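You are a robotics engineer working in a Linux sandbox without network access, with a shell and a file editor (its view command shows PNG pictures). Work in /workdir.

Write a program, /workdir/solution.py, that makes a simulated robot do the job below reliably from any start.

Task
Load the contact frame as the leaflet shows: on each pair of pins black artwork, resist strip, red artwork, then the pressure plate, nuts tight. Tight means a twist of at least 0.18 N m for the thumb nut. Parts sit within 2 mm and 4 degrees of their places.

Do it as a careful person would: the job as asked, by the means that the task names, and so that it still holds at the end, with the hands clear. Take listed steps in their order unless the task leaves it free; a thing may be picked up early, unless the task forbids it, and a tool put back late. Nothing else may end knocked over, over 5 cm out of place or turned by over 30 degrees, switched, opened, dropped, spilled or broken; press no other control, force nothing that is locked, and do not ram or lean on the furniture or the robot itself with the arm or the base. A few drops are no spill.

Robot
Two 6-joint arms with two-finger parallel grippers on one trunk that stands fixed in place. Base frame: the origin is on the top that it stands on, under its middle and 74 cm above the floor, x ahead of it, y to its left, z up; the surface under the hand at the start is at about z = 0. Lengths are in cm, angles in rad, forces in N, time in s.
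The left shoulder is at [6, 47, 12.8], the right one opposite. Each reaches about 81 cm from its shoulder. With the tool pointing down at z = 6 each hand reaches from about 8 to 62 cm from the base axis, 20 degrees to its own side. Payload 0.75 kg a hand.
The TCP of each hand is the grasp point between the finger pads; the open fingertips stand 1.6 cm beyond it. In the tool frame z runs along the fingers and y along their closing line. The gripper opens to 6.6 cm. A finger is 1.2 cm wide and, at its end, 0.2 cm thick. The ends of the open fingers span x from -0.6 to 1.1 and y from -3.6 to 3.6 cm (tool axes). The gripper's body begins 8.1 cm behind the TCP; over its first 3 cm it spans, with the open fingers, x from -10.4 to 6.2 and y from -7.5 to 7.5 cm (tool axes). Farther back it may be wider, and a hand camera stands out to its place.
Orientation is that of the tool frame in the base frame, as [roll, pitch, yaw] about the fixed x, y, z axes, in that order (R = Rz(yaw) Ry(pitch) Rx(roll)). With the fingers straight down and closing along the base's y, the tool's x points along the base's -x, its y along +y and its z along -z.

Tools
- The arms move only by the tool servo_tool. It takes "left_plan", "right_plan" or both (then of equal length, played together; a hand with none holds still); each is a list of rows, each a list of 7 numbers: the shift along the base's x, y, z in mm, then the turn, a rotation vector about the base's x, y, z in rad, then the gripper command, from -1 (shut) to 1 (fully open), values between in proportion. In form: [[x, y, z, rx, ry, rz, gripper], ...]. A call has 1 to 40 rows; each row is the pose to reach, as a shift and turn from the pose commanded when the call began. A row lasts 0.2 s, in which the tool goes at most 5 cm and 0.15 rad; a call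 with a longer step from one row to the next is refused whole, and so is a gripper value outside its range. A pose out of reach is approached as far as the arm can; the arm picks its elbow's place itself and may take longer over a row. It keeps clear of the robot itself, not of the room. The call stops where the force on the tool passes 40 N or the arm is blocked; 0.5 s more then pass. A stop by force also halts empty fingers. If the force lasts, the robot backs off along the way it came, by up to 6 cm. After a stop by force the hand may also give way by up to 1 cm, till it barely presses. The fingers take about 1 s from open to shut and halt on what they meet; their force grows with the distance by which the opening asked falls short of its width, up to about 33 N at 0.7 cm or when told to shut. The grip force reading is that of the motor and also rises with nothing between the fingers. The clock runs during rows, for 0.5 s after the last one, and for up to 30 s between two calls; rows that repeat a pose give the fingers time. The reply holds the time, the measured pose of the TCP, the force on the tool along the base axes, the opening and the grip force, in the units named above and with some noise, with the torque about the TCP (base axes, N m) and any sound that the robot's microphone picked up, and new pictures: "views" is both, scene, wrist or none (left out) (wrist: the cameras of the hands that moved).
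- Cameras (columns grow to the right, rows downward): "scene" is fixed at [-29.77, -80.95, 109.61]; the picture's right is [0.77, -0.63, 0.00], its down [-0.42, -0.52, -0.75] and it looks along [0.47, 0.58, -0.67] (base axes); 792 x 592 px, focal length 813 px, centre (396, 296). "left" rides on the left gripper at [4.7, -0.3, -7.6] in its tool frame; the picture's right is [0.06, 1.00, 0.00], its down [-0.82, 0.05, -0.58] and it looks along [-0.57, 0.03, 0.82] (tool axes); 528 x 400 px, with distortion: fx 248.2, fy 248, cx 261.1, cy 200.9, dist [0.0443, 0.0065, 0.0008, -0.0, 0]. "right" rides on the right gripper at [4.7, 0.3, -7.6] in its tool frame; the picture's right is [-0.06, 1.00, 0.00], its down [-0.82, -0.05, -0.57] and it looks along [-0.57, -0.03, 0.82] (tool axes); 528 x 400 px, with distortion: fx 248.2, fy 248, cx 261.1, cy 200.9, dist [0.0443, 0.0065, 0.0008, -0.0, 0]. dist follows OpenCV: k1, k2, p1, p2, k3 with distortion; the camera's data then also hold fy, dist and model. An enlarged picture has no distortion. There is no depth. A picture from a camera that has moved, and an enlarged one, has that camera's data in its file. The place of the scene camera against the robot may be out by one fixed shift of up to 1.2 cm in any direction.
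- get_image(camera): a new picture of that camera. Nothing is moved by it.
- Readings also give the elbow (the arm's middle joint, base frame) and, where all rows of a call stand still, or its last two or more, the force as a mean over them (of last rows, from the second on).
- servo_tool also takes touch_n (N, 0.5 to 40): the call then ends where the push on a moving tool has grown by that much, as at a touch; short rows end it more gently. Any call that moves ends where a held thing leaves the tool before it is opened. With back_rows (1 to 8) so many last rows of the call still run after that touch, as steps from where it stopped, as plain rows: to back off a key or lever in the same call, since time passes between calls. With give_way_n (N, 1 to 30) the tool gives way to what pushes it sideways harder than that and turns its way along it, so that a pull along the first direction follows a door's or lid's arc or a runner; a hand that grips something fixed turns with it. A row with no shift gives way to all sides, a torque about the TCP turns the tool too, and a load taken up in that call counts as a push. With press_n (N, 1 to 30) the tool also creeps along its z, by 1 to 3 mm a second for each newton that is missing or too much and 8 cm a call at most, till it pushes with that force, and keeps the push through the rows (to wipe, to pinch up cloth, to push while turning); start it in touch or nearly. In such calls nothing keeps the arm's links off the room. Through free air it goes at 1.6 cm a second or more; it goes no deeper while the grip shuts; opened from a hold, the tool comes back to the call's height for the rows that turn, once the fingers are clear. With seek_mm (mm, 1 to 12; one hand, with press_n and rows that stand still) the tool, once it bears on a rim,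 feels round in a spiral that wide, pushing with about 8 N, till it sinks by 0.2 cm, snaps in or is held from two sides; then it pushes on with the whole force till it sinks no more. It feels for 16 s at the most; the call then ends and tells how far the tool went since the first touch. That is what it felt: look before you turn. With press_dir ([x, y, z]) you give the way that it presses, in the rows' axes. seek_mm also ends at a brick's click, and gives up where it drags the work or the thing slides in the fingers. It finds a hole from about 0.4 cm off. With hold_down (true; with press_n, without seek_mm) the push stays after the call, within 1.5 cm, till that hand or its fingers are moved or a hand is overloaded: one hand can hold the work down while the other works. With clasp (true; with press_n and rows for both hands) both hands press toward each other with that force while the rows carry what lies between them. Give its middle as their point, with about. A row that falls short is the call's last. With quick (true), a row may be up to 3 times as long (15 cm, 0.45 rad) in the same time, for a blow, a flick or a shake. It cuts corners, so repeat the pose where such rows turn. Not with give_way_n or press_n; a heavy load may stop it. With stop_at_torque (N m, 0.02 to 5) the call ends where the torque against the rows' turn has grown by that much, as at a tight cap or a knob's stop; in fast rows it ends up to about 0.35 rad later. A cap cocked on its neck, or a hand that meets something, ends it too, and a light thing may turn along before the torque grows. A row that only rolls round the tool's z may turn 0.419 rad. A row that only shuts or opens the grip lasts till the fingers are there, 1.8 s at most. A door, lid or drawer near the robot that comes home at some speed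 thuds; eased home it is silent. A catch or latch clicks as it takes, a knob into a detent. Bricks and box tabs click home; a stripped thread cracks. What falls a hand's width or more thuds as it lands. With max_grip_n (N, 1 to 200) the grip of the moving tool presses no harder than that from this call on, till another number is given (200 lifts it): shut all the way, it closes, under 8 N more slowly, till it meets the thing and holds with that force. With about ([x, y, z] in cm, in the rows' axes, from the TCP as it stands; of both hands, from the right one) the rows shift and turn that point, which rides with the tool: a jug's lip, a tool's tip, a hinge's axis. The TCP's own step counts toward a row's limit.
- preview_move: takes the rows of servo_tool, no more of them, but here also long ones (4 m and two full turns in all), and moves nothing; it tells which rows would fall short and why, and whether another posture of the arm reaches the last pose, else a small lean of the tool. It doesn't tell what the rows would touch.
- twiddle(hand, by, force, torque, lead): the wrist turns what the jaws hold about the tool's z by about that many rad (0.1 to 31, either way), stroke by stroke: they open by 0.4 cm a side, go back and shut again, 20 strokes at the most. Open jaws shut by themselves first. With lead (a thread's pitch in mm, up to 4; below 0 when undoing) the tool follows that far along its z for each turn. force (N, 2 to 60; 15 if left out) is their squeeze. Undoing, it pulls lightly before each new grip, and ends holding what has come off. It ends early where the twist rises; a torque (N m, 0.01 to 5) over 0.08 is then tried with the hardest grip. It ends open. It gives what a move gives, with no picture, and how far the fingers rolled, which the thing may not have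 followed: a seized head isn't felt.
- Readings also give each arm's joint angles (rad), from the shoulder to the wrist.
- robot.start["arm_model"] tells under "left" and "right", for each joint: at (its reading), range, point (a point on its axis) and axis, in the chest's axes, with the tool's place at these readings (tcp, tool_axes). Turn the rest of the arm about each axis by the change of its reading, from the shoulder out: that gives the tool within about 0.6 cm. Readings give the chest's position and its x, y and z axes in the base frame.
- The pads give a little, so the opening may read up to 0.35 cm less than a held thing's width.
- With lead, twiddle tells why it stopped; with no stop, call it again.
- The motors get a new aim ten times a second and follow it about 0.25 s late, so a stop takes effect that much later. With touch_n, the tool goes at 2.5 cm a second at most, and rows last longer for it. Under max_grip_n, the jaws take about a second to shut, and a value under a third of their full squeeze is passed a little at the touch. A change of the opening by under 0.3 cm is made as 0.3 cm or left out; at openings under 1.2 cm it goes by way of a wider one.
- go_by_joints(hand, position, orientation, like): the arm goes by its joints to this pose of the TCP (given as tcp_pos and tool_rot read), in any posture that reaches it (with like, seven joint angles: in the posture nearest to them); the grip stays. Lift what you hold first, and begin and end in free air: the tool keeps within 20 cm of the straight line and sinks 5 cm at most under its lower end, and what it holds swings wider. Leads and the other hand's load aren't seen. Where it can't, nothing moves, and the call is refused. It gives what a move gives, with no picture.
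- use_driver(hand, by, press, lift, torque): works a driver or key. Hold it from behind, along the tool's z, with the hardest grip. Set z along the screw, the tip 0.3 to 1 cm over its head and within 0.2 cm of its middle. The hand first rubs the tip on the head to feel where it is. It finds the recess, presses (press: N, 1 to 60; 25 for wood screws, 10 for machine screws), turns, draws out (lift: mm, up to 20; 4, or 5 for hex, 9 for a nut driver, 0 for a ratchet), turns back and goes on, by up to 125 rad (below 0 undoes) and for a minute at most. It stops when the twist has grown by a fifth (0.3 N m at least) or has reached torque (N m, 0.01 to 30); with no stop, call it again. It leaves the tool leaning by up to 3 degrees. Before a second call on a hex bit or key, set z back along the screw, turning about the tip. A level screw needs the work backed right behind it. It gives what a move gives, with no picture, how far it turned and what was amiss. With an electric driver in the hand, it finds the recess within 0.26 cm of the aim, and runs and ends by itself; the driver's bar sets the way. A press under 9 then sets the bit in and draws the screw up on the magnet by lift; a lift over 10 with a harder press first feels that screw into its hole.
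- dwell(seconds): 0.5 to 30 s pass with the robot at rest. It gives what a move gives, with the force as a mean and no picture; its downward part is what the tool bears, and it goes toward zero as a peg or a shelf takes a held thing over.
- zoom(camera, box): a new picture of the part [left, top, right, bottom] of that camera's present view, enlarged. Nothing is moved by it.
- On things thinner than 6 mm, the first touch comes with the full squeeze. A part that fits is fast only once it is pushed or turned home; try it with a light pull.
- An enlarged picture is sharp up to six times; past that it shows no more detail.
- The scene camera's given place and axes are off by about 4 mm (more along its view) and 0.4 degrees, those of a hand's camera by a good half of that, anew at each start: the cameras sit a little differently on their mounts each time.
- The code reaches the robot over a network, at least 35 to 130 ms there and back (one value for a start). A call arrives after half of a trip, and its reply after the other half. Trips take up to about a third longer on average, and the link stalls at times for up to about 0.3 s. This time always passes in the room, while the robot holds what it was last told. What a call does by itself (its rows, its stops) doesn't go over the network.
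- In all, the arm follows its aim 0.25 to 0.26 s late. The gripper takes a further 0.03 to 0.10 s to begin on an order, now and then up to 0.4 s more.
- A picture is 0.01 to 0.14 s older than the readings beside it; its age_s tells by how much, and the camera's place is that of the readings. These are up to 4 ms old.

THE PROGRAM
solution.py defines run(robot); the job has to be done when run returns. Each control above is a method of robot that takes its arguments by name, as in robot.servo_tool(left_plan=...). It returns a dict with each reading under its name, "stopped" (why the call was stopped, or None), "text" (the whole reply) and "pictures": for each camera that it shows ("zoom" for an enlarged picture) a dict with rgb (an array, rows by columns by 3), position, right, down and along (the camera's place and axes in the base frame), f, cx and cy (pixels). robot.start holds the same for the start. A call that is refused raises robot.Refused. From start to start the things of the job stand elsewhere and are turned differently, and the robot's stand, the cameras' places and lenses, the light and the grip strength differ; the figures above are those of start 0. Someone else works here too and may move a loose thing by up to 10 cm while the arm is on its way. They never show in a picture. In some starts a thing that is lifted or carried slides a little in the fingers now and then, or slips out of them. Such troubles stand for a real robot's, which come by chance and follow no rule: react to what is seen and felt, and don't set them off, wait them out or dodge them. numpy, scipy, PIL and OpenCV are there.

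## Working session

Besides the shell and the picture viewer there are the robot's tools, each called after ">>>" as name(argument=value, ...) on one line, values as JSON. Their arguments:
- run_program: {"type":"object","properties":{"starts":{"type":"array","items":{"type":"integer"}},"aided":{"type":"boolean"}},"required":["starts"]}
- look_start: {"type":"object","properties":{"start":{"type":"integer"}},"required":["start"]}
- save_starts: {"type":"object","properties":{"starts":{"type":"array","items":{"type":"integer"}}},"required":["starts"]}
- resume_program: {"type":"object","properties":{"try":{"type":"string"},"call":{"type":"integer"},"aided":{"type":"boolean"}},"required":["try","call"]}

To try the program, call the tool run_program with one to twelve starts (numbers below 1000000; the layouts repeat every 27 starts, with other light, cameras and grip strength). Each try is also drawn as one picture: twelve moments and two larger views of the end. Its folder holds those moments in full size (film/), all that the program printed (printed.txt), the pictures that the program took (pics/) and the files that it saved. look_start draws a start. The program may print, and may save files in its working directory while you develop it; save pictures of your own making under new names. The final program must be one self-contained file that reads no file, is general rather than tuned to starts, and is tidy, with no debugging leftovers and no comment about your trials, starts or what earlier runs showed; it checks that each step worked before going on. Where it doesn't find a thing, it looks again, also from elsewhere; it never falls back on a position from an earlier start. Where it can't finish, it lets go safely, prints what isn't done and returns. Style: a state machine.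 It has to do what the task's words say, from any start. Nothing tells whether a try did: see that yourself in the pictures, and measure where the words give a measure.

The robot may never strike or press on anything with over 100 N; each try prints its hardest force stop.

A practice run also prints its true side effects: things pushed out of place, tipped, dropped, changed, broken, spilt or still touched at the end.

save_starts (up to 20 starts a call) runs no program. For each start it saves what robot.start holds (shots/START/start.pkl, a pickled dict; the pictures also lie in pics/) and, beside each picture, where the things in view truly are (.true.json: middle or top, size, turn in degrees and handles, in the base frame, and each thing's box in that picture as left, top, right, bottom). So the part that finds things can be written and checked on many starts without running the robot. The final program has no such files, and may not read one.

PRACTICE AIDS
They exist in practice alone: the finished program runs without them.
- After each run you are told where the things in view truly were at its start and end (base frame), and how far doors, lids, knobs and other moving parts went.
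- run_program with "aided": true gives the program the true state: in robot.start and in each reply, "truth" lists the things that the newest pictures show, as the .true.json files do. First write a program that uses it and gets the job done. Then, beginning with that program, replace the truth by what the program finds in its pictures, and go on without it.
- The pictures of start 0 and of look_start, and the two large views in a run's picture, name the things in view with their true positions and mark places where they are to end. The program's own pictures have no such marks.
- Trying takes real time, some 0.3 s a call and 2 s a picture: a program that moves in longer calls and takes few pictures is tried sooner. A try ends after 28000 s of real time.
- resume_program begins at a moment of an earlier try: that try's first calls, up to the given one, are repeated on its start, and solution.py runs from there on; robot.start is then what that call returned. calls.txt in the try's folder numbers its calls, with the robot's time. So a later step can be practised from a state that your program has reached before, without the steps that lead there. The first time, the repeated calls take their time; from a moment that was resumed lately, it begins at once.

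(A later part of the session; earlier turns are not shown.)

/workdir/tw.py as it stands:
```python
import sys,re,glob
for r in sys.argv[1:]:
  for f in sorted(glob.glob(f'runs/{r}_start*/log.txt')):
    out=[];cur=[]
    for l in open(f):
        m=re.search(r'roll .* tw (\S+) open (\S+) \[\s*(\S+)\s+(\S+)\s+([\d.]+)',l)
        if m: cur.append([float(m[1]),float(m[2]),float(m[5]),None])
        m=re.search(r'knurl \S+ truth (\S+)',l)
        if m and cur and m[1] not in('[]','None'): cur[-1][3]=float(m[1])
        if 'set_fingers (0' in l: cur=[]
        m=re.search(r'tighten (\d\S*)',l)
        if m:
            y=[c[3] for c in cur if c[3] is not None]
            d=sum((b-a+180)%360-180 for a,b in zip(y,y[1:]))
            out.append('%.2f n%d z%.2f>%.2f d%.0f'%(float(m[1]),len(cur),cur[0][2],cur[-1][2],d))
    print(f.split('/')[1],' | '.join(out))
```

>>> run_program(starts=[100,101,102,103,104,105,106,107,108,109,110,111], aided=true)

```text
start 100: the program ran to its end; ended at 1295 s after 994 calls; force stops 0; side effects: none; picture: runs/080_start100/film.png
truly, at the start (base frame, cm): register pin middle [22.4, 46.9, 2.1], turned 77.0 degrees; register pin middle [21.5, 43.0, 2.1], turned 77.0 degrees; register pin middle [20.7, 39.1, 2.1], turned 77.0 degrees; bottom artwork middle [33.5, 43.8, 1.6], turned -7.0 degrees; resist strip middle [49.4, 41.7, 1.5], turned -7.0 degrees; top artwork middle [41.5, 42.7, 1.6], turned -7.0 degrees; bottom artwork middle [41.7, -2.7, 1.6], turned 5.0 degrees; resist strip middle [33.7, -3.4, 1.5], turned 5.0 degrees; top artwork middle [49.6, -2.0, 1.6], turned 5.0 degrees; pressure plate middle [46.6, 18.9, 1.7], turned -98.0 degrees; thumb nut middle [12.4, 13.1, 0.8], turned -115.0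 degrees; thumb nut middle [46.1, -14.2, 0.8], turned -153.0 degrees; artwork rest middle [41.7, -2.7, 0.7], turned -85.0 degrees; contact frame base middle [31.0, 19.0, 2.7], turned -90.0 degrees; artwork rest middle [41.5, 42.7, 0.7], turned -97.0 degrees; register pin holder middle [22.0, 45.0, 0.7], turned -103.0 degrees
truly, at the end (base frame, cm): register pin middle [36.6, 24.0, 2.9], turned 34.0 degrees; register pin middle [25.4, 24.0, 2.9], turned 34.0 degrees; register pin middle [25.4, 14.0, 2.9], turned 34.0 degrees; bottom artwork middle [31.0, 24.0, 2.5], turned -90.0 degrees; resist strip middle [31.0, 24.0, 2.8], turned -90.0 degrees; top artwork middle [30.9, 24.0, 3.0], turned -90.0 degrees; bottom artwork middle [31.0, 14.1, 2.6], turned -90.0 degrees; resist strip middle [31.1, 14.1, 2.8], turned -90.0 degrees; top artwork middle [31.0, 14.1, 3.0], turned -90.0 degrees; pressure plate middle [30.9, 19.1, 4.9], turned 90.0 degrees; thumb nut middle [31.0, 9.0, 4.8], turned -132.0 degrees; thumb nut middle [30.9, 29.0, 4.8], turned 179.0 degrees; artwork rest middle [41.5, 42.7, 0.7], turned -97.0 degrees; register pin holder middle [21.9, 45.0, 0.7], turned -104.0 degrees; spacer sleeve middle [30.5, -33.0, 1.6], turned 90.0 degrees; spacer sleeve middle [36.5, -33.0, 1.6], turned 90.0 degrees
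PLACE: the left hand stopped: stopped in row 3 (left hand): the held thing left the tool; the commanded pose is now the measured one
The contact frame is loaded and its nuts are tight.
cpu 97 [np.float64(0.3), np.float64(0.28)]

start 101: the program ran to its end; ended at 1257 s after 1035 calls; force stops 0; side effects: none; picture: runs/080_start101/film.png
truly, at the start (base frame, cm): register pin middle [25.8, 48.1, 2.1], turned 90.0 degrees; register pin middle [25.8, 44.1, 2.1], turned 90.0 degrees; register pin middle [25.8, 40.1, 2.1], turned 90.0 degrees; register pin middle [25.8, 36.1, 2.1], turned 90.0 degrees; bottom artwork middle [33.0, 46.0, 1.6], turned -3.0 degrees; resist strip middle [49.0, 45.2, 1.5], turned -3.0 degrees; top artwork middle [41.0, 45.6, 1.6], turned -3.0 degrees; bottom artwork middle [39.9, -3.7, 1.6], turned 5.0 degrees; resist strip middle [31.9, -4.3, 1.5], turned 5.0 degrees; top artwork middle [47.9, -3.0, 1.6], turned 5.0 degrees; pressure plate middle [47.5, 21.5, 1.7], turned -90.0 degrees; thumb nut middle [50.3, -13.7, 0.8], turned -163.0 degrees; thumb nut middle [8.2, 9.1, 0.8], turned -83.0 degrees; leaflet middle [59.9, -51.0, 13.3], turned -90.0 degrees; spacer sleeve middle [42.5, -33.0, 1.6], turned 90.0 degrees; spacer sleeve middle [36.5, -33.0, 1.6], turned 90.0 degrees
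truly, at the end (base frame, cm): register pin middle [25.4, 14.0, 2.9], turned 34.0 degrees; register pin middle [36.6, 14.1, 2.9], turned 57.0 degrees; register pin middle [25.3, 24.0, 2.9], turned 57.0 degrees; register pin middle [36.5, 24.1, 2.9], turned 80.0 degrees; bottom artwork middle [30.9, 24.1, 2.5], turned 90.0 degrees; resist strip middle [31.0, 24.1, 2.8], turned 90.0 degrees; top artwork middle [30.9, 24.0, 3.0], turned 91.0 degrees; bottom artwork middle [31.0, 14.1, 2.6], turned -90.0 degrees; resist strip middle [31.1, 14.1, 2.8], turned -90.0 degrees; top artwork middle [31.0, 14.1, 3.0], turned -90.0 degrees; pressure plate middle [30.9, 19.1, 4.9], turned 90.0 degrees; thumb nut middle [30.9, 29.0, 4.8], turned 155.0 degrees; thumb nut middle [31.0, 9.0, 4.8], turned -151.0 degrees; artwork rest middle [41.0, 45.6, 0.7], turned -93.0 degrees; register pin holder middle [25.7, 42.0, 0.7], turned -90.0 degrees; spacer sleeve middle [30.5, -33.0, 1.6], turned 90.0 degrees
The contact frame is loaded and its nuts are tight.
cpu 89 [np.float64(0.34), np.float64(0.36)]

start 102: the program ran to its end; ended at 1155 s after 928 calls; force stops 0; side effects: none; picture: runs/080_start102/film.png
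truly, at the start (base frame, cm): register pin middle [19.8, 36.4, 2.1], turned 84.0 degrees; register pin middle [19.4, 32.4, 2.1], turned 84.0 degrees; register pin middle [19.0, 28.4, 2.1], turned 84.0 degrees; register pin middle [18.6, 24.4, 2.1], turned 84.0 degrees; bottom artwork middle [31.8, 45.4, 1.6], turned 0.0 degrees; resist strip middle [47.8, 45.5, 1.5], turned 0.0 degrees; top artwork middle [39.8, 45.5, 1.6], turned 0.0 degrees; bottom artwork middle [40.1, -5.9, 1.6], turned -2.0 degrees; resist strip middle [32.1, -5.6, 1.5], turned -2.0 degrees; top artwork middle [48.1, -6.2, 1.6], turned -2.0 degrees; pressure plate middle [46.6, 17.3, 1.7], turned -99.0 degrees; thumb nut middle [25.3, -11.3, 0.8], turned 10.0 degrees; thumb nut middle [10.4, -1.7, 0.8], turned 143.0 degrees; leaflet middle [59.9, -51.0, 13.3], turned -90.0 degrees; spacer sleeve middle [42.5, -33.0, 1.6], turned 90.0 degrees; spacer sleeve middle [36.5, -33.0, 1.6], turned 90.0 degrees
truly, at the end (base frame, cm): register pin middle [25.4, 14.0, 2.9], turned 56.0 degrees; register pin middle [36.6, 14.0, 2.9], turned 101.0 degrees; register pin middle [25.4, 24.0, 2.9], turned 134.0 degrees; register pin middle [36.6, 24.0, 2.9], turned 146.0 degrees; bottom artwork middle [31.0, 24.0, 2.5], turned -90.0 degrees; resist strip middle [31.0, 24.0, 2.8], turned -90.0 degrees; top artwork middle [31.0, 24.1, 3.0], turned -90.0 degrees; resist strip middle [30.9, 14.0, 2.8], turned -90.0 degrees; top artwork middle [31.0, 14.0, 3.0], turned -90.0 degrees; pressure plate middle [30.9, 19.1, 4.9], turned 90.0 degrees; thumb nut middle [31.0, 9.0, 4.8], turned -125.0 degrees; thumb nut middle [31.0, 29.0, 4.8], turned 14.0 degrees; artwork rest middle [39.8, 45.5, 0.7], turned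 -90.0 degrees; spacer sleeve middle [30.5, -33.0, 1.6], turned 90.0 degrees; spacer sleeve middle [36.5, -33.0, 1.6], turned 90.0 degrees; spacer sleeve middle [24.5, -33.0, 1.6], turned 90.0 degrees
PLACE: the left hand stopped: stopped in row 3 (left hand): the held thing left the tool; the commanded pose is now the measured one
SCREW: the left hand is held off [31.6 10.2  6.2]
The contact frame is loaded and its nuts are tight.
cpu 58 [np.float64(0.4), np.float64(0.31)]

start 103: the program ran to its end; ended at 1175 s after 940 calls; force stops 0; side effects: none; picture: runs/080_start103/film.png
truly, at the start (base frame, cm): register pin middle [17.9, 41.0, 2.1], turned 70.0 degrees; register pin middle [16.6, 37.2, 2.1], turned 70.0 degrees; register pin middle [15.2, 33.5, 2.1], turned 70.0 degrees; register pin middle [13.8, 29.7, 2.1], turned 70.0 degrees; bottom artwork middle [32.8, 41.6, 1.6], turned 13.0 degrees; resist strip middle [48.4, 45.1, 1.5], turned 13.0 degrees; top artwork middle [40.6, 43.4, 1.6], turned 13.0 degrees; bottom artwork middle [47.9, -6.1, 1.6], turned 16.0 degrees; resist strip middle [40.3, -8.3, 1.5], turned 16.0 degrees; top artwork middle [55.6, -3.9, 1.6], turned 16.0 degrees; pressure plate middle [47.3, 22.0, 1.7], turned -85.0 degrees; thumb nut middle [21.7, -11.6, 0.8], turned 108.0 degrees; thumb nut middle [16.5, 23.8, 0.8], turned 128.0 degrees; leaflet middle [59.9, -51.0, 13.3], turned -90.0 degrees; spacer sleeve middle [42.5, -33.0, 1.6], turned 90.0 degrees; spacer sleeve middle [36.5, -33.0, 1.6], turned 90.0 degrees
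truly, at the end (base frame, cm): register pin middle [25.6, 14.6, 2.9], turned 31.0 degrees; register pin middle [36.8, 14.1, 2.9], turned 76.0 degrees; register pin middle [26.1, 24.6, 2.9], turned 43.0 degrees; register pin middle [37.3, 24.1, 2.9], turned 94.0 degrees; bottom artwork middle [31.7, 24.3, 2.5], turned -93.0 degrees; resist strip middle [31.7, 24.3, 2.8], turned 87.0 degrees; top artwork middle [31.6, 24.3, 3.0], turned 87.0 degrees; resist strip middle [31.3, 14.4, 2.8], turned -93.0 degrees; top artwork middle [31.2, 14.3, 3.0], turned -93.0 degrees; pressure plate middle [31.4, 19.4, 4.9], turned 87.0 degrees; thumb nut middle [31.9, 29.4, 4.8], turned -71.0 degrees; thumb nut middle [31.0, 9.4, 4.8], turned 136.0 degrees; artwork rest middle [40.6, 43.4, 0.7], turned -77.0 degrees; spacer sleeve middle [30.5, -33.0, 1.6], turned 90.0 degrees; spacer sleeve middle [36.5, -33.0, 1.6], turned 90.0 degrees; spacer sleeve middle [42.5, -33.0, 1.6], turned 90.0 degrees
SCREW: the fingers slid off the nut
The contact frame is loaded and its nuts are tight.
cpu 57 [np.float64(0.39), np.float64(0.28)]

start 104: the program ran to its end; ended at 1218 s after 988 calls; force stops 0; side effects: none; picture: runs/080_start104/film.png
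truly, at the start (base frame, cm): register pin middle [19.0, 35.2, 2.1], turned 81.0 degrees; register pin middle [18.3, 31.2, 2.1], turned 81.0 degrees; register pin middle [17.7, 27.2, 2.1], turned 81.0 degrees; register pin middle [17.1, 23.3, 2.1], turned 81.0 degrees; bottom artwork middle [34.2, 46.5, 1.6], turned 1.0 degrees; resist strip middle [50.2, 46.7, 1.5], turned 1.0 degrees; top artwork middle [42.2, 46.6, 1.6], turned 1.0 degrees; bottom artwork middle [34.7, -3.7, 1.6], turned -5.0 degrees; resist strip middle [26.7, -3.0, 1.5], turned -5.0 degrees; top artwork middle [42.7, -4.5, 1.6], turned -5.0 degrees; pressure plate middle [47.6, 21.4, 1.7], turned -91.0 degrees; thumb nut middle [20.0, -12.0, 0.8], turned 93.0 degrees; thumb nut middle [49.8, -5.2, 0.8], turned -8.0 degrees; leaflet middle [59.9, -51.0, 13.3], turned -90.0 degrees; spacer sleeve middle [42.5, -33.0, 1.6], turned 90.0 degrees; spacer sleeve middle [36.5, -33.0, 1.6], turned 90.0 degrees
truly, at the end (base frame, cm): register pin middle [25.3, 14.1, 2.9], turned 124.0 degrees; register pin middle [36.5, 14.0, 2.9], turned 132.0 degrees; register pin middle [25.4, 24.0, 2.9], turned 126.0 degrees; register pin middle [36.6, 24.0, 2.9], turned 146.0 degrees; bottom artwork middle [30.9, 24.0, 2.5], turned 90.0 degrees; resist strip middle [31.0, 24.0, 2.8], turned 89.0 degrees; top artwork middle [31.0, 24.0, 3.0], turned -91.0 degrees; bottom artwork middle [30.9, 14.1, 2.6], turned -90.0 degrees; resist strip middle [30.9, 14.1, 2.8], turned -90.0 degrees; top artwork middle [30.9, 14.0, 3.0], turned -90.0 degrees; pressure plate middle [30.9, 19.1, 4.9], turned 90.0 degrees; thumb nut middle [31.0, 29.0, 4.8], turned -66.0 degrees; thumb nut middle [30.9, 9.0, 4.8], turned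 -27.0 degrees; artwork rest middle [42.2, 46.6, 0.7], turned -89.0 degrees; spacer sleeve middle [30.5, -33.0, 1.6], turned 90.0 degrees; spacer sleeve middle [36.5, -33.0, 1.6], turned 90.0 degrees
PICK: the left hand is held off [43.  -4.9  2.3]
The contact frame is loaded and its nuts are tight.
cpu 59 [np.float64(0.21), np.float64(0.27)]

start 105: the program ran to its end; ended at 1317 s after 1051 calls; force stops 0; side effects: none; picture: runs/080_start105/film.png
truly, at the start (base frame, cm): register pin middle [24.4, 50.2, 2.1], turned 70.0 degrees; register pin middle [23.0, 46.4, 2.1], turned 70.0 degrees; register pin middle [21.6, 42.6, 2.1], turned 70.0 degrees; register pin middle [20.2, 38.9, 2.1], turned 70.0 degrees; bottom artwork middle [33.1, 46.1, 1.6], turned -7.0 degrees; resist strip middle [48.9, 44.1, 1.5], turned -7.0 degrees; top artwork middle [41.0, 45.1, 1.6], turned -7.0 degrees; bottom artwork middle [40.5, -4.5, 1.6], turned 0.0 degrees; resist strip middle [32.5, -4.5, 1.5], turned 0.0 degrees; top artwork middle [48.5, -4.5, 1.6], turned 0.0 degrees; pressure plate middle [45.9, 15.9, 1.7], turned -87.0 degrees; thumb nut middle [17.5, 28.2, 0.8], turned -168.0 degrees; thumb nut middle [43.1, -15.6, 0.8], turned 124.0 degrees; artwork rest middle [40.5, -4.5, 0.7], turned -90.0 degrees; contact frame base middle [31.0, 19.0, 2.7], turned -90.0 degrees; thick washer middle [30.5, -22.0, 1.8], turned 90.0 degrees
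truly, at the end (base frame, cm): register pin middle [36.3, 24.1, 2.9], turned 30.0 degrees; register pin middle [25.1, 24.6, 2.9], turned 31.0 degrees; register pin middle [35.8, 14.1, 2.9], turned 40.0 degrees; register pin middle [24.6, 14.7, 2.9], turned 31.0 degrees; bottom artwork middle [30.7, 24.3, 2.5], turned -93.0 degrees; resist strip middle [30.7, 24.3, 2.8], turned -93.0 degrees; top artwork middle [30.7, 24.3, 3.0], turned -93.0 degrees; resist strip middle [30.2, 14.3, 2.8], turned -93.0 degrees; top artwork middle [30.2, 14.3, 3.0], turned 87.0 degrees; pressure plate middle [30.4, 19.4, 4.9], turned 87.0 degrees; thumb nut middle [29.9, 9.4, 4.8], turned -153.0 degrees; thumb nut middle [31.0, 29.4, 4.8], turned 84.0 degrees; artwork rest middle [41.0, 45.1, 0.7], turned -97.0 degrees; register pin holder middle [22.3, 44.5, 0.7], turned -109.0 degrees; spacer sleeve middle [30.5, -33.0, 1.6], turned 90.0 degrees; spacer sleeve middle [36.5, -33.0, 1.6], turned 90.0 degrees
SCREW: the left hand stopped: stopped in row 27 (left hand): the held thing left the tool; the commanded pose is now the measured one
The contact frame is loaded and its nuts are tight.
cpu 84 [np.float64(0.27), np.float64(0.31)]

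start 106: the program ran to its end; ended at 1263 s after 1078 calls; force stops 0; side effects: none; picture: runs/080_start106/film.png
truly, at the start (base frame, cm): register pin middle [14.0, 37.0, 2.1], turned 55.0 degrees; register pin middle [11.7, 33.7, 2.1], turned 55.0 degrees; register pin middle [9.4, 30.4, 2.1], turned 55.0 degrees; register pin middle [7.1, 27.2, 2.1], turned 55.0 degrees; bottom artwork middle [32.5, 42.5, 1.6], turned 0.0 degrees; resist strip middle [48.5, 42.5, 1.5], turned 0.0 degrees; top artwork middle [40.5, 42.5, 1.6], turned 0.0 degrees; bottom artwork middle [39.4, -9.5, 1.6], turned 1.0 degrees; resist strip middle [31.4, -9.7, 1.5], turned 1.0 degrees; top artwork middle [47.4, -9.3, 1.6], turned 1.0 degrees; pressure plate middle [46.6, 21.9, 1.7], turned -86.0 degrees; thumb nut middle [18.3, 19.9, 0.8], turned -27.0 degrees; thumb nut middle [25.8, 1.4, 0.8], turned 79.0 degrees; leaflet middle [59.9, -51.0, 13.3], turned -90.0 degrees; spacer sleeve middle [42.5, -33.0, 1.6], turned 90.0 degrees; spacer sleeve middle [36.5, -33.0, 1.6], turned 90.0 degrees
truly, at the end (base frame, cm): register pin middle [24.8, 14.5, 2.9], turned 40.0 degrees; register pin middle [36.0, 14.0, 2.9], turned 75.0 degrees; register pin middle [25.2, 24.5, 2.9], turned 54.0 degrees; register pin middle [36.4, 24.0, 2.9], turned 9.0 degrees; bottom artwork middle [30.8, 24.2, 2.5], turned -92.0 degrees; resist strip middle [30.8, 24.2, 2.8], turned 88.0 degrees; top artwork middle [30.9, 24.3, 3.0], turned 88.0 degrees; bottom artwork middle [30.4, 14.2, 2.6], turned -93.0 degrees; resist strip middle [30.4, 14.3, 2.8], turned -92.0 degrees; top artwork middle [30.4, 14.2, 3.0], turned 87.0 degrees; pressure plate middle [30.5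, 19.3, 4.9], turned 88.0 degrees; thumb nut middle [31.0, 29.2, 4.8], turned -128.0 degrees; thumb nut middle [30.2, 9.3, 4.8], turned 106.0 degrees; artwork rest middle [40.5, 42.5, 0.7], turned -90.0 degrees; spacer sleeve middle [30.5, -33.0, 1.6], turned 90.0 degrees; spacer sleeve middle [36.5, -33.0, 1.6], turned 90.0 degrees
The contact frame is loaded and its nuts are tight.
cpu 58 [np.float64(0.39), np.float64(0.34)]

start 107: the program ran to its end; ended at 1166 s after 908 calls; force stops 0; side effects: none; picture: runs/080_start107/film.png
truly, at the start (base frame, cm): register pin middle [15.6, 36.2, 2.1], turned 81.0 degrees; register pin middle [14.9, 32.3, 2.1], turned 81.0 degrees; register pin middle [14.3, 28.3, 2.1], turned 81.0 degrees; register pin middle [13.6, 24.4, 2.1], turned 81.0 degrees; bottom artwork middle [32.2, 41.2, 1.6], turned 1.0 degrees; resist strip middle [48.2, 41.3, 1.5], turned 1.0 degrees; top artwork middle [40.2, 41.2, 1.6], turned 1.0 degrees; bottom artwork middle [38.2, -7.1, 1.6], turned 13.0 degrees; resist strip middle [30.4, -8.9, 1.5], turned 13.0 degrees; top artwork middle [46.0, -5.4, 1.6], turned 13.0 degrees; pressure plate middle [47.4, 19.8, 1.7], turned -96.0 degrees; thumb nut middle [22.6, 2.5, 0.8], turned 56.0 degrees; thumb nut middle [12.1, 15.0, 0.8], turned 116.0 degrees; leaflet middle [59.9, -51.0, 13.3], turned -90.0 degrees; spacer sleeve middle [42.5, -33.0, 1.6], turned 90.0 degrees; spacer sleeve middle [36.5, -33.0, 1.6], turned 90.0 degrees
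truly, at the end (base frame, cm): register pin middle [25.4, 14.0, 2.9], turned 59.0 degrees; register pin middle [36.6, 14.0, 2.9], turned 90.0 degrees; register pin middle [25.4, 24.0, 2.9], turned 91.0 degrees; register pin middle [36.6, 24.0, 2.9], turned 93.0 degrees; bottom artwork middle [31.0, 24.0, 2.5], turned -90.0 degrees; resist strip middle [31.0, 24.0, 2.8], turned 90.0 degrees; top artwork middle [31.0, 24.0, 3.0], turned -90.0 degrees; bottom artwork middle [31.0, 13.9, 2.6], turned -90.0 degrees; resist strip middle [31.0, 13.9, 2.8], turned -90.0 degrees; top artwork middle [30.9, 13.9, 3.0], turned -90.0 degrees; pressure plate middle [30.9, 19.0, 4.9], turned 90.0 degrees; thumb nut middle [30.9, 9.0, 4.8], turned 89.0 degrees; thumb nut middle [31.0, 29.0, 4.8], turned -22.0 degrees; artwork rest middle [40.2, 41.2, 0.7], turned -89.0 degrees; spacer sleeve middle [30.5, -33.0, 1.6], turned 90.0 degrees; spacer sleeve middle [36.5, -33.0, 1.6], turned 90.0 degrees
The contact frame is loaded and its nuts are tight.
cpu 53 [np.float64(0.42), np.float64(0.41)]

start 108: the program ran to its end; ended at 1206 s after 913 calls; force stops 0; side effects: none; picture: runs/080_start108/film.png
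truly, at the start (base frame, cm): bottom artwork middle [32.4, 40.2, 1.6], turned 8.0 degrees; resist strip middle [48.2, 42.5, 1.5], turned 8.0 degrees; top artwork middle [40.3, 41.4, 1.6], turned 8.0 degrees; bottom artwork middle [38.1, -6.3, 1.6], turned -22.0 degrees; resist strip middle [30.7, -3.3, 1.5], turned -22.0 degrees; top artwork middle [45.5, -9.3, 1.6], turned -22.0 degrees; pressure plate middle [47.8, 19.4, 1.7], turned -87.0 degrees; thumb nut middle [16.1, -6.4, 0.8], turned -75.0 degrees; thumb nut middle [17.9, 14.1, 0.8], turned 142.0 degrees; leaflet middle [59.9, -51.0, 13.3], turned -90.0 degrees; spacer sleeve middle [42.5, -33.0, 1.6], turned 90.0 degrees; spacer sleeve middle [36.5, -33.0, 1.6], turned 90.0 degrees; bellows cup middle [42.5, -27.5, 2.0], turned -90.0 degrees; bellows cup middle [36.5, -27.5, 2.0], turned -90.0 degrees; bellows cup middle [30.5, -27.5, 2.0], turned -90.0 degrees; register pin holder middle [18.4, 37.7, 0.7], turned -96.0 degrees
truly, at the end (base frame, cm): register pin middle [25.4, 14.0, 2.9], turned 34.0 degrees; register pin middle [36.6, 14.0, 2.9], turned 56.0 degrees; register pin middle [25.4, 24.0, 2.9], turned 79.0 degrees; register pin middle [36.6, 24.0, 2.9], turned 146.0 degrees; bottom artwork middle [31.0, 24.0, 2.5], turned -90.0 degrees; resist strip middle [31.0, 24.0, 2.8], turned 90.0 degrees; top artwork middle [31.0, 24.0, 3.0], turned 90.0 degrees; bottom artwork middle [30.9, 13.9, 2.6], turned -90.0 degrees; resist strip middle [31.0, 13.9, 2.8], turned -90.0 degrees; top artwork middle [31.0, 14.0, 3.0], turned 90.0 degrees; pressure plate middle [30.9, 19.1, 4.9], turned 90.0 degrees; thumb nut middle [31.0, 29.0, 4.8], turned 101.0 degrees; thumb nut middle [30.9, 9.0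, 4.8], turned -139.0 degrees; artwork rest middle [40.3, 41.4, 0.7], turned -82.0 degrees; spacer sleeve middle [30.5, -33.0, 1.6], turned 90.0 degrees; spacer sleeve middle [36.5, -33.0, 1.6], turned 90.0 degrees
The contact frame is loaded and its nuts are tight.
cpu 56 [np.float64(0.32), np.float64(0.36)]

start 109: the program ran to its end; ended at 1179 s after 939 calls; force stops 0; side effects: none; picture: runs/080_start109/film.png
truly, at the start (base frame, cm): register pin middle [23.0, 50.1, 2.1], turned 76.0 degrees; register pin middle [22.0, 46.2, 2.1], turned 76.0 degrees; register pin middle [21.1, 42.3, 2.1], turned 76.0 degrees; register pin middle [20.1, 38.4, 2.1], turned 76.0 degrees; bottom artwork middle [32.6, 41.4, 1.6], turned 0.0 degrees; resist strip middle [48.6, 41.5, 1.5], turned 0.0 degrees; top artwork middle [40.6, 41.4, 1.6], turned 0.0 degrees; bottom artwork middle [38.1, -4.8, 1.6], turned -8.0 degrees; resist strip middle [30.2, -3.6, 1.5], turned -8.0 degrees; top artwork middle [46.0, -6.0, 1.6], turned -8.0 degrees; pressure plate middle [46.1, 19.2, 1.7], turned -90.0 degrees; thumb nut middle [34.1, -15.4, 0.8], turned -124.0 degrees; thumb nut middle [16.7, -3.8, 0.8], turned 78.0 degrees; leaflet middle [59.9, -51.0, 13.3], turned -90.0 degrees; spacer sleeve middle [42.5, -33.0, 1.6], turned 90.0 degrees; spacer sleeve middle [36.5, -33.0, 1.6], turned 90.0 degrees
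truly, at the end (base frame, cm): register pin middle [36.6, 24.0, 2.9], turned 34.0 degrees; register pin middle [36.6, 13.9, 2.9], turned 34.0 degrees; register pin middle [25.4, 13.9, 2.9], turned 34.0 degrees; register pin middle [25.4, 24.0, 2.9], turned 56.0 degrees; bottom artwork middle [31.0, 24.0, 2.5], turned -90.0 degrees; resist strip middle [30.9, 24.0, 2.8], turned -90.0 degrees; top artwork middle [31.0, 24.0, 3.0], turned 90.0 degrees; bottom artwork middle [31.1, 14.0, 2.6], turned -90.0 degrees; resist strip middle [31.1, 13.9, 2.8], turned -90.0 degrees; top artwork middle [31.0, 14.0, 3.0], turned -90.0 degrees; pressure plate middle [31.0, 19.0, 4.9], turned 90.0 degrees; thumb nut middle [31.0, 29.0, 4.8], turned 163.0 degrees; thumb nut middle [31.0, 9.0, 4.8], turned 54.0 degrees; artwork rest middle [40.6, 41.4, 0.7], turned -90.0 degrees; register pin holder middle [21.6, 44.2, 0.7], turned -104.0 degrees; spacer sleeve middle [30.5, -33.0, 1.6], turned 90.0 degrees
PICK: the black artwork is not seen at [33.3 40.6  0. ]
The contact frame is loaded and its nuts are tight.
cpu 74 [np.float64(0.31), np.float64(0.43)]

start 110: the program ran to its end; ended at 1209 s after 933 calls; force stops 0; side effects: none; picture: runs/080_start110/film.png
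truly, at the start (base frame, cm): register pin middle [18.3, 41.0, 2.1], turned 75.0 degrees; register pin middle [17.3, 37.2, 2.1], turned 75.0 degrees; register pin middle [16.2, 33.3, 2.1], turned 75.0 degrees; register pin middle [15.2, 29.5, 2.1], turned 75.0 degrees; bottom artwork middle [32.7, 39.4, 1.6], turned -1.0 degrees; resist strip middle [48.7, 39.2, 1.5], turned -1.0 degrees; top artwork middle [40.7, 39.3, 1.6], turned -1.0 degrees; bottom artwork middle [39.8, -6.3, 1.6], turned -19.0 degrees; resist strip middle [32.3, -3.7, 1.5], turned -19.0 degrees; top artwork middle [47.4, -8.9, 1.6], turned -19.0 degrees; pressure plate middle [46.3, 16.3, 1.7], turned -94.0 degrees; thumb nut middle [9.8, -4.4, 0.8], turned -136.0 degrees; thumb nut middle [15.8, 14.4, 0.8], turned -17.0 degrees; leaflet middle [59.9, -51.0, 13.3], turned -90.0 degrees; spacer sleeve middle [42.5, -33.0, 1.6], turned 90.0 degrees; spacer sleeve middle [36.5, -33.0, 1.6], turned 90.0 degrees
truly, at the end (base frame, cm): register pin middle [25.4, 14.0, 2.9], turned 41.0 degrees; register pin middle [36.6, 14.0, 2.9], turned 79.0 degrees; register pin middle [25.4, 24.0, 2.9], turned 136.0 degrees; register pin middle [36.6, 24.0, 2.9], turned 101.0 degrees; bottom artwork middle [31.0, 24.0, 2.6], turned -90.0 degrees; resist strip middle [31.0, 24.0, 2.8], turned 90.0 degrees; top artwork middle [31.0, 13.9, 3.0], turned 90.0 degrees; bottom artwork middle [31.0, 14.0, 2.6], turned 90.0 degrees; resist strip middle [31.0, 14.0, 2.8], turned -90.0 degrees; top artwork middle [31.1, 24.0, 3.0], turned 90.0 degrees; pressure plate middle [31.0, 18.9, 4.9], turned 90.0 degrees; thumb nut middle [31.0, 29.0, 4.8], turned -135.0 degrees; thumb nut middle [31.0, 9.0, 4.8],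 turned 46.0 degrees; artwork rest middle [40.7, 39.3, 0.7], turned -91.0 degrees; spacer sleeve middle [30.5, -33.0, 1.6], turned 90.0 degrees; spacer sleeve middle [36.5, -33.0, 1.6], turned 90.0 degrees
The contact frame is loaded and its nuts are tight.
cpu 62 [np.float64(0.37), np.float64(0.32)]

start 111: the program ran to its end; ended at 1152 s after 877 calls; force stops 0; side effects: none; picture: runs/080_start111/film.png
truly, at the start (base frame, cm): register pin middle [18.6, 36.6, 2.1], turned 90.0 degrees; register pin middle [18.6, 32.6, 2.1], turned 90.0 degrees; register pin middle [18.5, 28.6, 2.1], turned 90.0 degrees; register pin middle [18.5, 24.6, 2.1], turned 90.0 degrees; bottom artwork middle [32.5, 43.4, 1.6], turned 2.0 degrees; resist strip middle [48.5, 44.1, 1.5], turned 2.0 degrees; top artwork middle [40.5, 43.8, 1.6], turned 2.0 degrees; bottom artwork middle [40.1, -6.0, 1.6], turned 5.0 degrees; resist strip middle [32.1, -6.7, 1.5], turned 5.0 degrees; top artwork middle [48.1, -5.3, 1.6], turned 5.0 degrees; pressure plate middle [46.4, 16.5, 1.7], turned -85.0 degrees; thumb nut middle [24.7, -15.3, 0.8], turned 8.0 degrees; thumb nut middle [14.9, 16.2, 0.8], turned -157.0 degrees; leaflet middle [59.9, -51.0, 13.3], turned -90.0 degrees; spacer sleeve middle [42.5, -33.0, 1.6], turned 90.0 degrees; spacer sleeve middle [36.5, -33.0, 1.6], turned 90.0 degrees
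truly, at the end (base frame, cm): register pin middle [25.4, 13.9, 2.9], turned 78.0 degrees; register pin middle [36.6, 14.0, 2.9], turned 137.0 degrees; register pin middle [25.4, 24.0, 2.9], turned 136.0 degrees; register pin middle [36.6, 24.0, 2.9], turned 136.0 degrees; bottom artwork middle [31.0, 23.9, 2.5], turned 90.0 degrees; resist strip middle [31.0, 23.9, 2.8], turned 90.0 degrees; top artwork middle [31.0, 23.9, 3.0], turned 90.0 degrees; resist strip middle [31.0, 14.0, 2.8], turned 90.0 degrees; top artwork middle [31.0, 13.9, 3.0], turned -90.0 degrees; pressure plate middle [31.0, 19.0, 4.9], turned 90.0 degrees; thumb nut middle [31.0, 29.0, 4.8], turned 110.0 degrees; thumb nut middle [31.0, 9.0, 4.8], turned -140.0 degrees; artwork rest middle [40.5, 43.8, 0.7], turned -88.0 degrees; spacer sleeve middle [30.5, -33.0, 1.6], turned 90.0 degrees; spacer sleeve middle [36.5, -33.0, 1.6], turned 90.0 degrees; spacer sleeve middle [24.5, -33.0, 1.6], turned 90.0 degrees
The contact frame is loaded and its nuts are tight.
cpu 49 [np.float64(0.45), np.float64(0.29)]
```

```bash
cd /workdir && python3 tw.py 080; for s in 103 105 106; do echo == $s; grep -v preview runs/080_start$s/log.txt | awk '/SCREW/{f=1} f' | grep -E "SCREW|Frame|TROUBLE|REPLY|sight nut|roll -|tighten" | cut -c1-130; done
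```

```text
080_start100 0.32 n7 z4.62>4.58 d-11 | 0.26 n5 z4.55>4.42 d-1 | 0.35 n5 z4.33>4.23 d-9 | 0.33 n4 z4.37>4.28 d0
080_start101 0.23 n6 z4.46>4.29 d-9 | 0.24 n5 z4.54>4.41 d-5 | 0.32 n4 z4.34>4.25 d0 | 0.39 n19 z4.53>4.49 d-71 | 0.41 n4 z4.50>4.45 d0
080_start102 0.36 n9 z4.50>4.40 d-21 | 0.45 n11 z4.66>4.57 d-26 | 0.36 n5 z4.57>4.55 d-1
080_start103 0.39 n4 z4.33>4.28 d-2 | 0.44 n29 z4.67>4.52 d-111 | 0.22 n4 z4.51>4.43 d0 | 0.33 n4 z4.42>4.39 d0
080_start104 0.17 n4 z4.54>4.43 d-1 | 0.28 n4 z4.40>4.38 d-2 | 0.21 n4 z4.56>4.53 d0 | 0.26 n4 z4.41>4.34 d0 | 0.21 n4 z4.30>4.16 d-1 | 0.25 n4 z4.52>4.43 d-1 | 0.16 n4 z4.51>4.40 d0 | 0.32 n4 z4.51>4.43 d0
080_start105 0.37 n7 z4.52>4.38 d-13 | 0.23 n4 z4.38>4.28 d0 | 0.32 n4 z4.34>4.23 d-1 | 0.36 n4 z4.58>4.47 d0
080_start106 0.35 n5 z4.37>4.26 d-4 | 0.26 n9 z4.44>4.28 d-20 | 0.44 n17 z4.36>4.24 d-55 | 0.39 n4 z4.48>4.37 d0
080_start107 0.37 n7 z4.46>4.35 d-7 | 0.47 n30 z4.55>4.43 d-108 | 0.46 n4 z4.48>4.42 d0
080_start108 0.45 n5 z4.46>4.37 d-2 | 0.37 n8 z4.56>4.47 d-15 | 0.41 n5 z4.36>4.32 d0
080_start109 0.40 n10 z4.48>4.42 d-25 | 0.36 n9 z4.52>4.45 d-21 | 0.48 n5 z4.51>4.50 d0
080_start110 0.31 n12 z4.49>4.35 d-31 | 0.42 n5 z4.47>4.42 d-1 | 0.37 n11 z4.53>4.42 d-26
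080_start111 0.38 n5 z4.42>4.35 d-3 | 0.50 n25 z4.54>4.46 d-96 | 0.34 n4 z4.42>4.33 d0
== 103
[569] SCREW t=603 left  
[573]    fit d122 Frame s0.81 v0.80 d25 [-0.08 -0.02 -0.  ] [-0.01 -0.06 -0.19]
[577]    sight nut at [31.08  9.31  4.7 ]
[582]    sight nut at [31.07  9.28  4.63]
[587]    roll -2.65 q6 -2.65 tw 0.01 open 2.42 [31.16  9.3   5.02]
[592]    sight nut at [31.05  9.29  4.57]
[599]    roll -2.65 q6 -2.64 tw 0.02 open 2.42 [31.08  9.31  4.88]
[604]    sight nut at [31.06  9.3   4.45]
[609]    roll -2.65 q6 -2.64 tw 0.03 open 2.42 [31.17  9.28  4.73]
[614]    sight nut at [31.06  9.29  4.39]
[617]    roll -2.65 q6 -2.64 tw 0.03 open 2.42 [31.12  9.29  4.78]
[622]    sight nut at [31.06  9.29  4.29]
[625]    roll -2.65 q6 -2.65 tw 0.02 open 2.42 [31.18  9.27  4.7 ]
[630]    sight nut at [31.09  9.28  4.22]
[636]    roll -2.65 q6 -2.65 tw 0.00 open 2.42 [31.15  9.28  4.74]
[641]    sight nut at [31.09  9.29  4.15]
[643]    roll -1.57 q6 -1.57 tw 0.02 open 2.42 [31.16  9.38  4.55]
[648]    sight nut at [31.08  9.28  4.09]
[649] SCREW t=798 left  
[653]    fit d132 Frame s0.80 v0.80 d25 [ 0.01 -0.02 -0.01] [-0.01 -0.04  0.05]
[657]    sight nut at [31.09 29.28  4.69]
[662]    sight nut at [31.07 29.3   4.65]
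[665]    roll -2.65 q6 -2.63 tw 0.08 open 2.42 [31.03 29.36  4.96]
[670]    sight nut at [31.09 29.3   4.56]
[673]    roll -2.65 q6 -2.64 tw 0.10 open 2.42 [31.12 29.31  4.9 ]
[678]    sight nut at [31.08 29.32  4.44]
[681]    roll -2.65 q6 -2.63 tw 0.07 open 2.42 [31.03 29.35  4.8 ]
[686]    sight nut at [31.06 29.33  4.35]
[689]    roll -2.65 q6 -2.64 tw 0.07 open 2.42 [31.11 29.34  4.74]
[694]    sight nut at [31.07 29.32  4.3 ]
[696]    roll -2.65 q6 -2.64 tw -0.00 open 2.42 [31.13 29.31  4.61]
[701]    sight nut at [31.08 29.3   4.21]
[704]    roll -2.65 q6 -2.64 tw 0.06 open 2.42 [31.1  29.32  4.59]
[709]    sight nut at [31.09 29.32  4.12]
[721]    tighten None
[722]    roll -2.65 q6 -2.64 tw 0.08 open 2.42 [31.03 29.34  4.47]
[727]    sight nut at [31.08 29.33  4.03]
[738]    tighten None
[739] REPLY stopped in row 18 (left hand): the torque grew by the amount asked; the commanded pose is now the measured one []
[739]    roll -2.65 q6 0.29 tw -0.11 open 2.42 [31.02 29.34  4.38]
[744]    sight nut at [31.08 29.35  3.99]
[760]    tighten 0.3891984508983278
[762] SCREW t=1032 left  
[767]    fit d143 Frame s0.81 v0.80 d25 [ 0.02  0.   -0.  ] [-0.02 -0.04  0.03]
[771]    sight nut at [31.09  9.28  4.11]
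[776]    sight nut at [31.09  9.27  4.07]
[839]    tighten 0.4407554619646125
[841] SCREW t=1087 left  
[845]    fit d146 Frame s0.82 v0.81 d25 [-0.02 -0.02  0.  ] [-0.02 -0.04 -0.07]
[849]    sight nut at [31.1  29.27  4.07]
[854]    sight nut at [31.11 29.29  4.04]
[869]    tighten None
[870] REPLY stopped in row 10 (left hand): the torque grew by the amount asked; the commanded pose is now the measured one []
[870]    roll -2.65 q6 1.41 tw -0.10 open 0.00 [30.4  28.42  4.31]
[870] TROUBLE the fingers slid off the nut
[873] SCREW t=1118 left  
[877]    fit d149 Frame s0.84 v0.87 d25 [0.45 0.42 0.  ] [-0.02 -0.04 -2.53]
[881]    sight nut at [31.98 29.66  4.09]
[886]    sight nut at [31.98 29.66  4.04]
[899]    tighten 0.22039790950799568
[904]    sight nut at [31.95 29.72  4.01]
[918]    tighten 0.326405027633234
[925]    fit d153 Frame s0.80 v0.82 d25 [-0.   -0.    0.01] [-0.01 -0.05  0.07]
[934]    sight nut at [31.04  9.76  4.08]
[939]    sight nut at [31.89 29.74  4.11]
== 105
[644] SCREW t=721 left  
[648]    fit d137 Frame s0.81 v0.85 d25 [-0.08 -0.01 -0.03] [ 0.01  0.02 -0.19]
[652]    sight nut at [30.99 10.1   4.68]
[657]    sight nut at [31.   10.12  4.65]
[660]    roll -2.65 q6 -2.64 tw 0.05 open 2.46 [30.96 10.15  4.93]
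[665]    sight nut at [31.   10.12  4.52]
[667]    roll -2.65 q6 -2.63 tw 0.06 open 2.43 [31.03 10.11  4.7 ]
[672]    sight nut at [31.01 10.1   4.46]
[676]    roll -2.65 q6 -2.64 tw 0.07 open 2.43 [31.07 10.11  4.91]
[681]    sight nut at [30.99 10.11  4.4 ]
[684]    roll -2.65 q6 -2.64 tw 0.06 open 2.43 [30.96 10.13  4.78]
[689]    sight nut at [31.02 10.1   4.3 ]
[695]    roll -2.65 q6 -2.64 tw 0.03 open 2.43 [31.07 10.1   4.72]
[700]    sight nut at [31.01 10.11  4.21]
[702]    roll -2.65 q6 -2.64 tw 0.01 open 2.43 [31.07 10.1   4.47]
[707]    sight nut at [31.01 10.1   4.09]
[716]    sight nut at [30.99 10.1   4.1 ]
[717] SCREW t=920 left  
[722]    fit d147 Frame s0.83 v0.87 d25 [ 0.04 -0.02 -0.05] [-0.    0.02  0.09]
[726]    sight nut at [30.99 30.11  4.66]
[731]    sight nut at [31.   30.11  4.64]
[739]    roll -2.65 q6 -2.64 tw 0.09 open 2.50 [30.99 30.14  4.93]
[744]    sight nut at [30.97 30.1   4.53]
[747]    roll -2.65 q6 -2.64 tw 0.13 open 2.50 [31.03 30.12  4.93]
[752]    sight nut at [30.99 30.12  4.44]
[755]    roll -2.65 q6 -2.64 tw 0.08 open 2.50 [30.99 30.15  4.85]
[760]    sight nut at [31.01 30.11  4.41]
[763]    roll -2.65 q6 -2.64 tw 0.08 open 2.50 [31.06 30.13  4.85]
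[768]    sight nut at [30.99 30.13  4.3 ]
[771]    roll -2.65 q6 -2.64 tw 0.09 open 2.46 [30.97 30.13  4.72]
[776]    sight nut at [31.   30.1   4.23]
[779]    roll -2.65 q6 -2.64 tw 0.11 open 2.43 [31.   30.16  4.64]
[784]    sight nut at [30.99 30.11  4.15]
[801]    tighten None
[802]    roll -2.65 q6 -2.64 tw 0.09 open 2.43 [31.02 30.14  4.57]
[807]    sight nut at [30.99 30.14  4.  ]
[822]    tighten None
[823] REPLY stopped in row 16 (left hand): the torque grew by the amount asked; the commanded pose is now the measured one []
[823]    roll -2.65 q6 0.53 tw -0.20 open 2.43 [31.02 30.14  4.5 ]
[828]    sight nut at [30.96 30.17  3.97]
[848]    tighten 0.3689784823948187
[850] SCREW t=1160 left  
[855]    fit d158 Frame s0.82 v0.85 d25 [ 0.02  0.02 -0.03] [-0.    0.01  0.08]
[859]    sight nut at [31.01 10.1   4.13]
[864]    sight nut at [31.01 10.12  4.07]
[929]    roll -0.03 q6 -0.02 tw 0.18 open 2.43 [30.99 10.15  4.59]
[931]    roll -0.12 q6 -0.10 tw 0.17 open 2.43 [30.99 10.15  4.59]
[933]    roll -0.21 q6 -0.19 tw 0.20 open 2.43 [30.98 10.14  4.6 ]
[935]    roll -0.30 q6 -0.28 tw 0.17 open 2.43 [31.   10.13  4.6 ]
[937]    roll -0.39 q6 -0.37 tw 0.18 open 2.43 [31.   10.13  4.59]
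[939]    roll -0.48 q6 -0.46 tw 0.21 open 2.43 [31.01 10.12  4.58]
[941]    roll -0.57 q6 -0.55 tw 0.23 open 2.43 [31.01 10.12  4.59]
[943]    roll -0.65 q6 -0.63 tw 0.22 open 2.43 [31.02 10.13  4.59]
[945]    roll -0.73 q6 -0.72 tw 0.24 open 2.43 [31.01 10.12  4.59]
[947]    roll -0.82 q6 -0.80 tw 0.32 open 2.43 [31.   10.13  4.57]
[949]    roll -0.90 q6 -0.88 tw 0.25 open 2.43 [31.   10.13  4.57]
[951]    roll -0.98 q6 -0.96 tw 0.30 open 2.43 [31.   10.12  4.57]
[953]    roll -1.06 q6 -1.04 tw 0.28 open 2.43 [31.   10.12  4.55]
[954]    tighten None
[955] REPLY stopped in row 27 (left hand): the held thing left the tool; the commanded pose is now the measured one []
[955] TROUBLE the left hand stopped: stopped in row 27 (left hand): the held thing left the tool; the commanded pose is now the me
[958] SCREW t=1236 left  
[962]    fit d161 Frame s0.86 v0.89 d26 [-0.59  0.36 -0.04] [ 0.    0.   -2.91]
[966]    sight nut at [29.94 10.48  4.1 ]
[971]    sight nut at [29.94 10.48  4.04]
[984]    tighten 0.2306743454558292
[989]    sight nut at [29.92 10.54  3.98]
[1001]    tighten 0.3201267995020638
[1003] SCREW t=1272 left  
[1008]    fit d165 Frame s0.84 v0.91 d25 [ 0.05 -0.02 -0.05] [ 0.    0.03 -0.1 ]
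[1012]    sight nut at [30.97 30.46  4.06]
[1017]    sight nut at [30.96 30.49  4.  ]
[1029]    tighten 0.3614626707530626
[1036]    fit d168 Frame s0.80 v0.91 d25 [-0.01  0.02 -0.03] [-0.01  0.02  0.03]
[1045]    sight nut at [29.93 10.55  4.04]
[1050]    sight nut at [30.93 30.53  4.02]
== 106
[715] SCREW t=719 left  
[719]    fit d137 Frame s0.79 v0.81 d25 [-0.05  0.   -0.01] [ 0.04  0.05 -0.12]
[723]    sight nut at [29.54  7.04  4.65]
[728]    sight nut at [29.56  7.05  4.57]
[732]    roll -2.65 q6 -2.64 tw 0.01 open 2.41 [29.54  7.06  4.95]
[737]    sight nut at [29.56  7.03  4.52]
[742]    roll -2.65 q6 -2.64 tw 0.06 open 2.45 [29.51  7.06  4.87]
[747]    sight nut at [29.57  7.01  4.45]
[752]    roll -2.65 q6 -2.64 tw 0.08 open 2.41 [29.54  7.04  4.77]
[757]    sight nut at [29.55  7.05  4.33]
[761]    roll -2.65 q6 -2.64 tw 0.05 open 2.41 [29.54  7.05  4.72]
[766]    sight nut at [29.56  7.05  4.22]
[771]    roll -2.65 q6 -2.64 tw 0.11 open 2.41 [29.44  7.08  4.6 ]
[776]    sight nut at [29.53  7.06  4.14]
[780]    roll -1.98 q6 -1.97 tw 0.06 open 2.41 [29.51  7.04  4.55]
[785]    sight nut at [29.55  7.04  4.09]
[786] SCREW t=883 left  
[790]    fit d146 Frame s0.81 v0.81 d25 [-0.01  0.   -0.01] [ 0.02 -0.    0.02]
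[794]    sight nut at [29.78 27.01  4.63]
[799]    sight nut at [29.76 27.03  4.59]
[805]    roll -2.65 q6 -2.64 tw 0.03 open 2.48 [29.74 27.06  4.95]
[810]    sight nut at [29.78 27.03  4.55]
[820]    roll -2.65 q6 -2.65 tw 0.03 open 2.48 [29.76 27.07  4.86]
[825]    sight nut at [29.76 27.03  4.45]
[835]    roll -2.65 q6 -2.64 tw 0.08 open 2.48 [29.84 27.04  4.83]
[840]    sight nut at [29.76 27.03  4.34]
[844]    roll -2.65 q6 -2.63 tw 0.08 open 2.48 [29.77 27.06  4.81]
[849]    sight nut at [29.77 27.01  4.31]
[856]    roll -2.65 q6 -2.64 tw 0.06 open 2.48 [29.74 27.05  4.69]
[861]    sight nut at [29.78 27.01  4.22]
[864]    roll -2.65 q6 -2.65 tw 0.01 open 2.45 [29.84 27.05  4.73]
[869]    sight nut at [29.8  27.01  4.14]
[879]    tighten None
[880]    roll -2.65 q6 -2.64 tw 0.06 open 2.41 [29.82 27.05  4.45]
[885]    sight nut at [29.81 27.02  4.04]
[896]    tighten None
[897] REPLY stopped in row 22 (left hand): the torque grew by the amount asked; the commanded pose is now the measured one []
[897]    roll -2.65 q6 -0.24 tw -0.23 open 2.41 [29.8  27.04  4.47]
[902]    sight nut at [29.77 27.05  3.97]
[920]    tighten 0.35037031540628044
[922] SCREW t=1123 left  
[927]    fit d157 Frame s0.79 v0.81 d25 [ 0.04 -0.02  0.  ] [ 0.01  0.02 -0.08]
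[931]    sight nut at [29.55  7.    4.14]
[936]    sight nut at [29.56  7.04  4.09]
[946]    tighten None
[947] REPLY stopped in row 40 (left hand): the torque grew by the amount asked; the commanded pose is now the measured one []
[947]    roll -2.65 q6 -2.39 tw -0.25 open 2.41 [29.5   7.05  4.47]
[953]    sight nut at [29.54  7.03  4.03]
[981]    tighten 0.2556877581807913
[986]    sight nut at [29.49  7.09  3.96]
[1026]    tighten 0.4431432013077832
[1028] SCREW t=1218 left  
[1032]    fit d162 Frame s0.77 v0.88 d25 [-0.39  0.23 -0.04] [ 0.03  0.04 -2.21]
[1036]    sight nut at [29.84 27.22  4.07]
[1041]    sight nut at [29.8  27.26  4.01]
[1056]    tighten 0.3885688738380942
[1063]    fit d165 Frame s0.78 v0.83 d25 [-0.01 -0.01 -0.01] [0.05 0.05 0.05]
[1072]    sight nut at [28.75  7.35  4.04]
[1077]    sight nut at [29.75 27.33  4.1 ]
```

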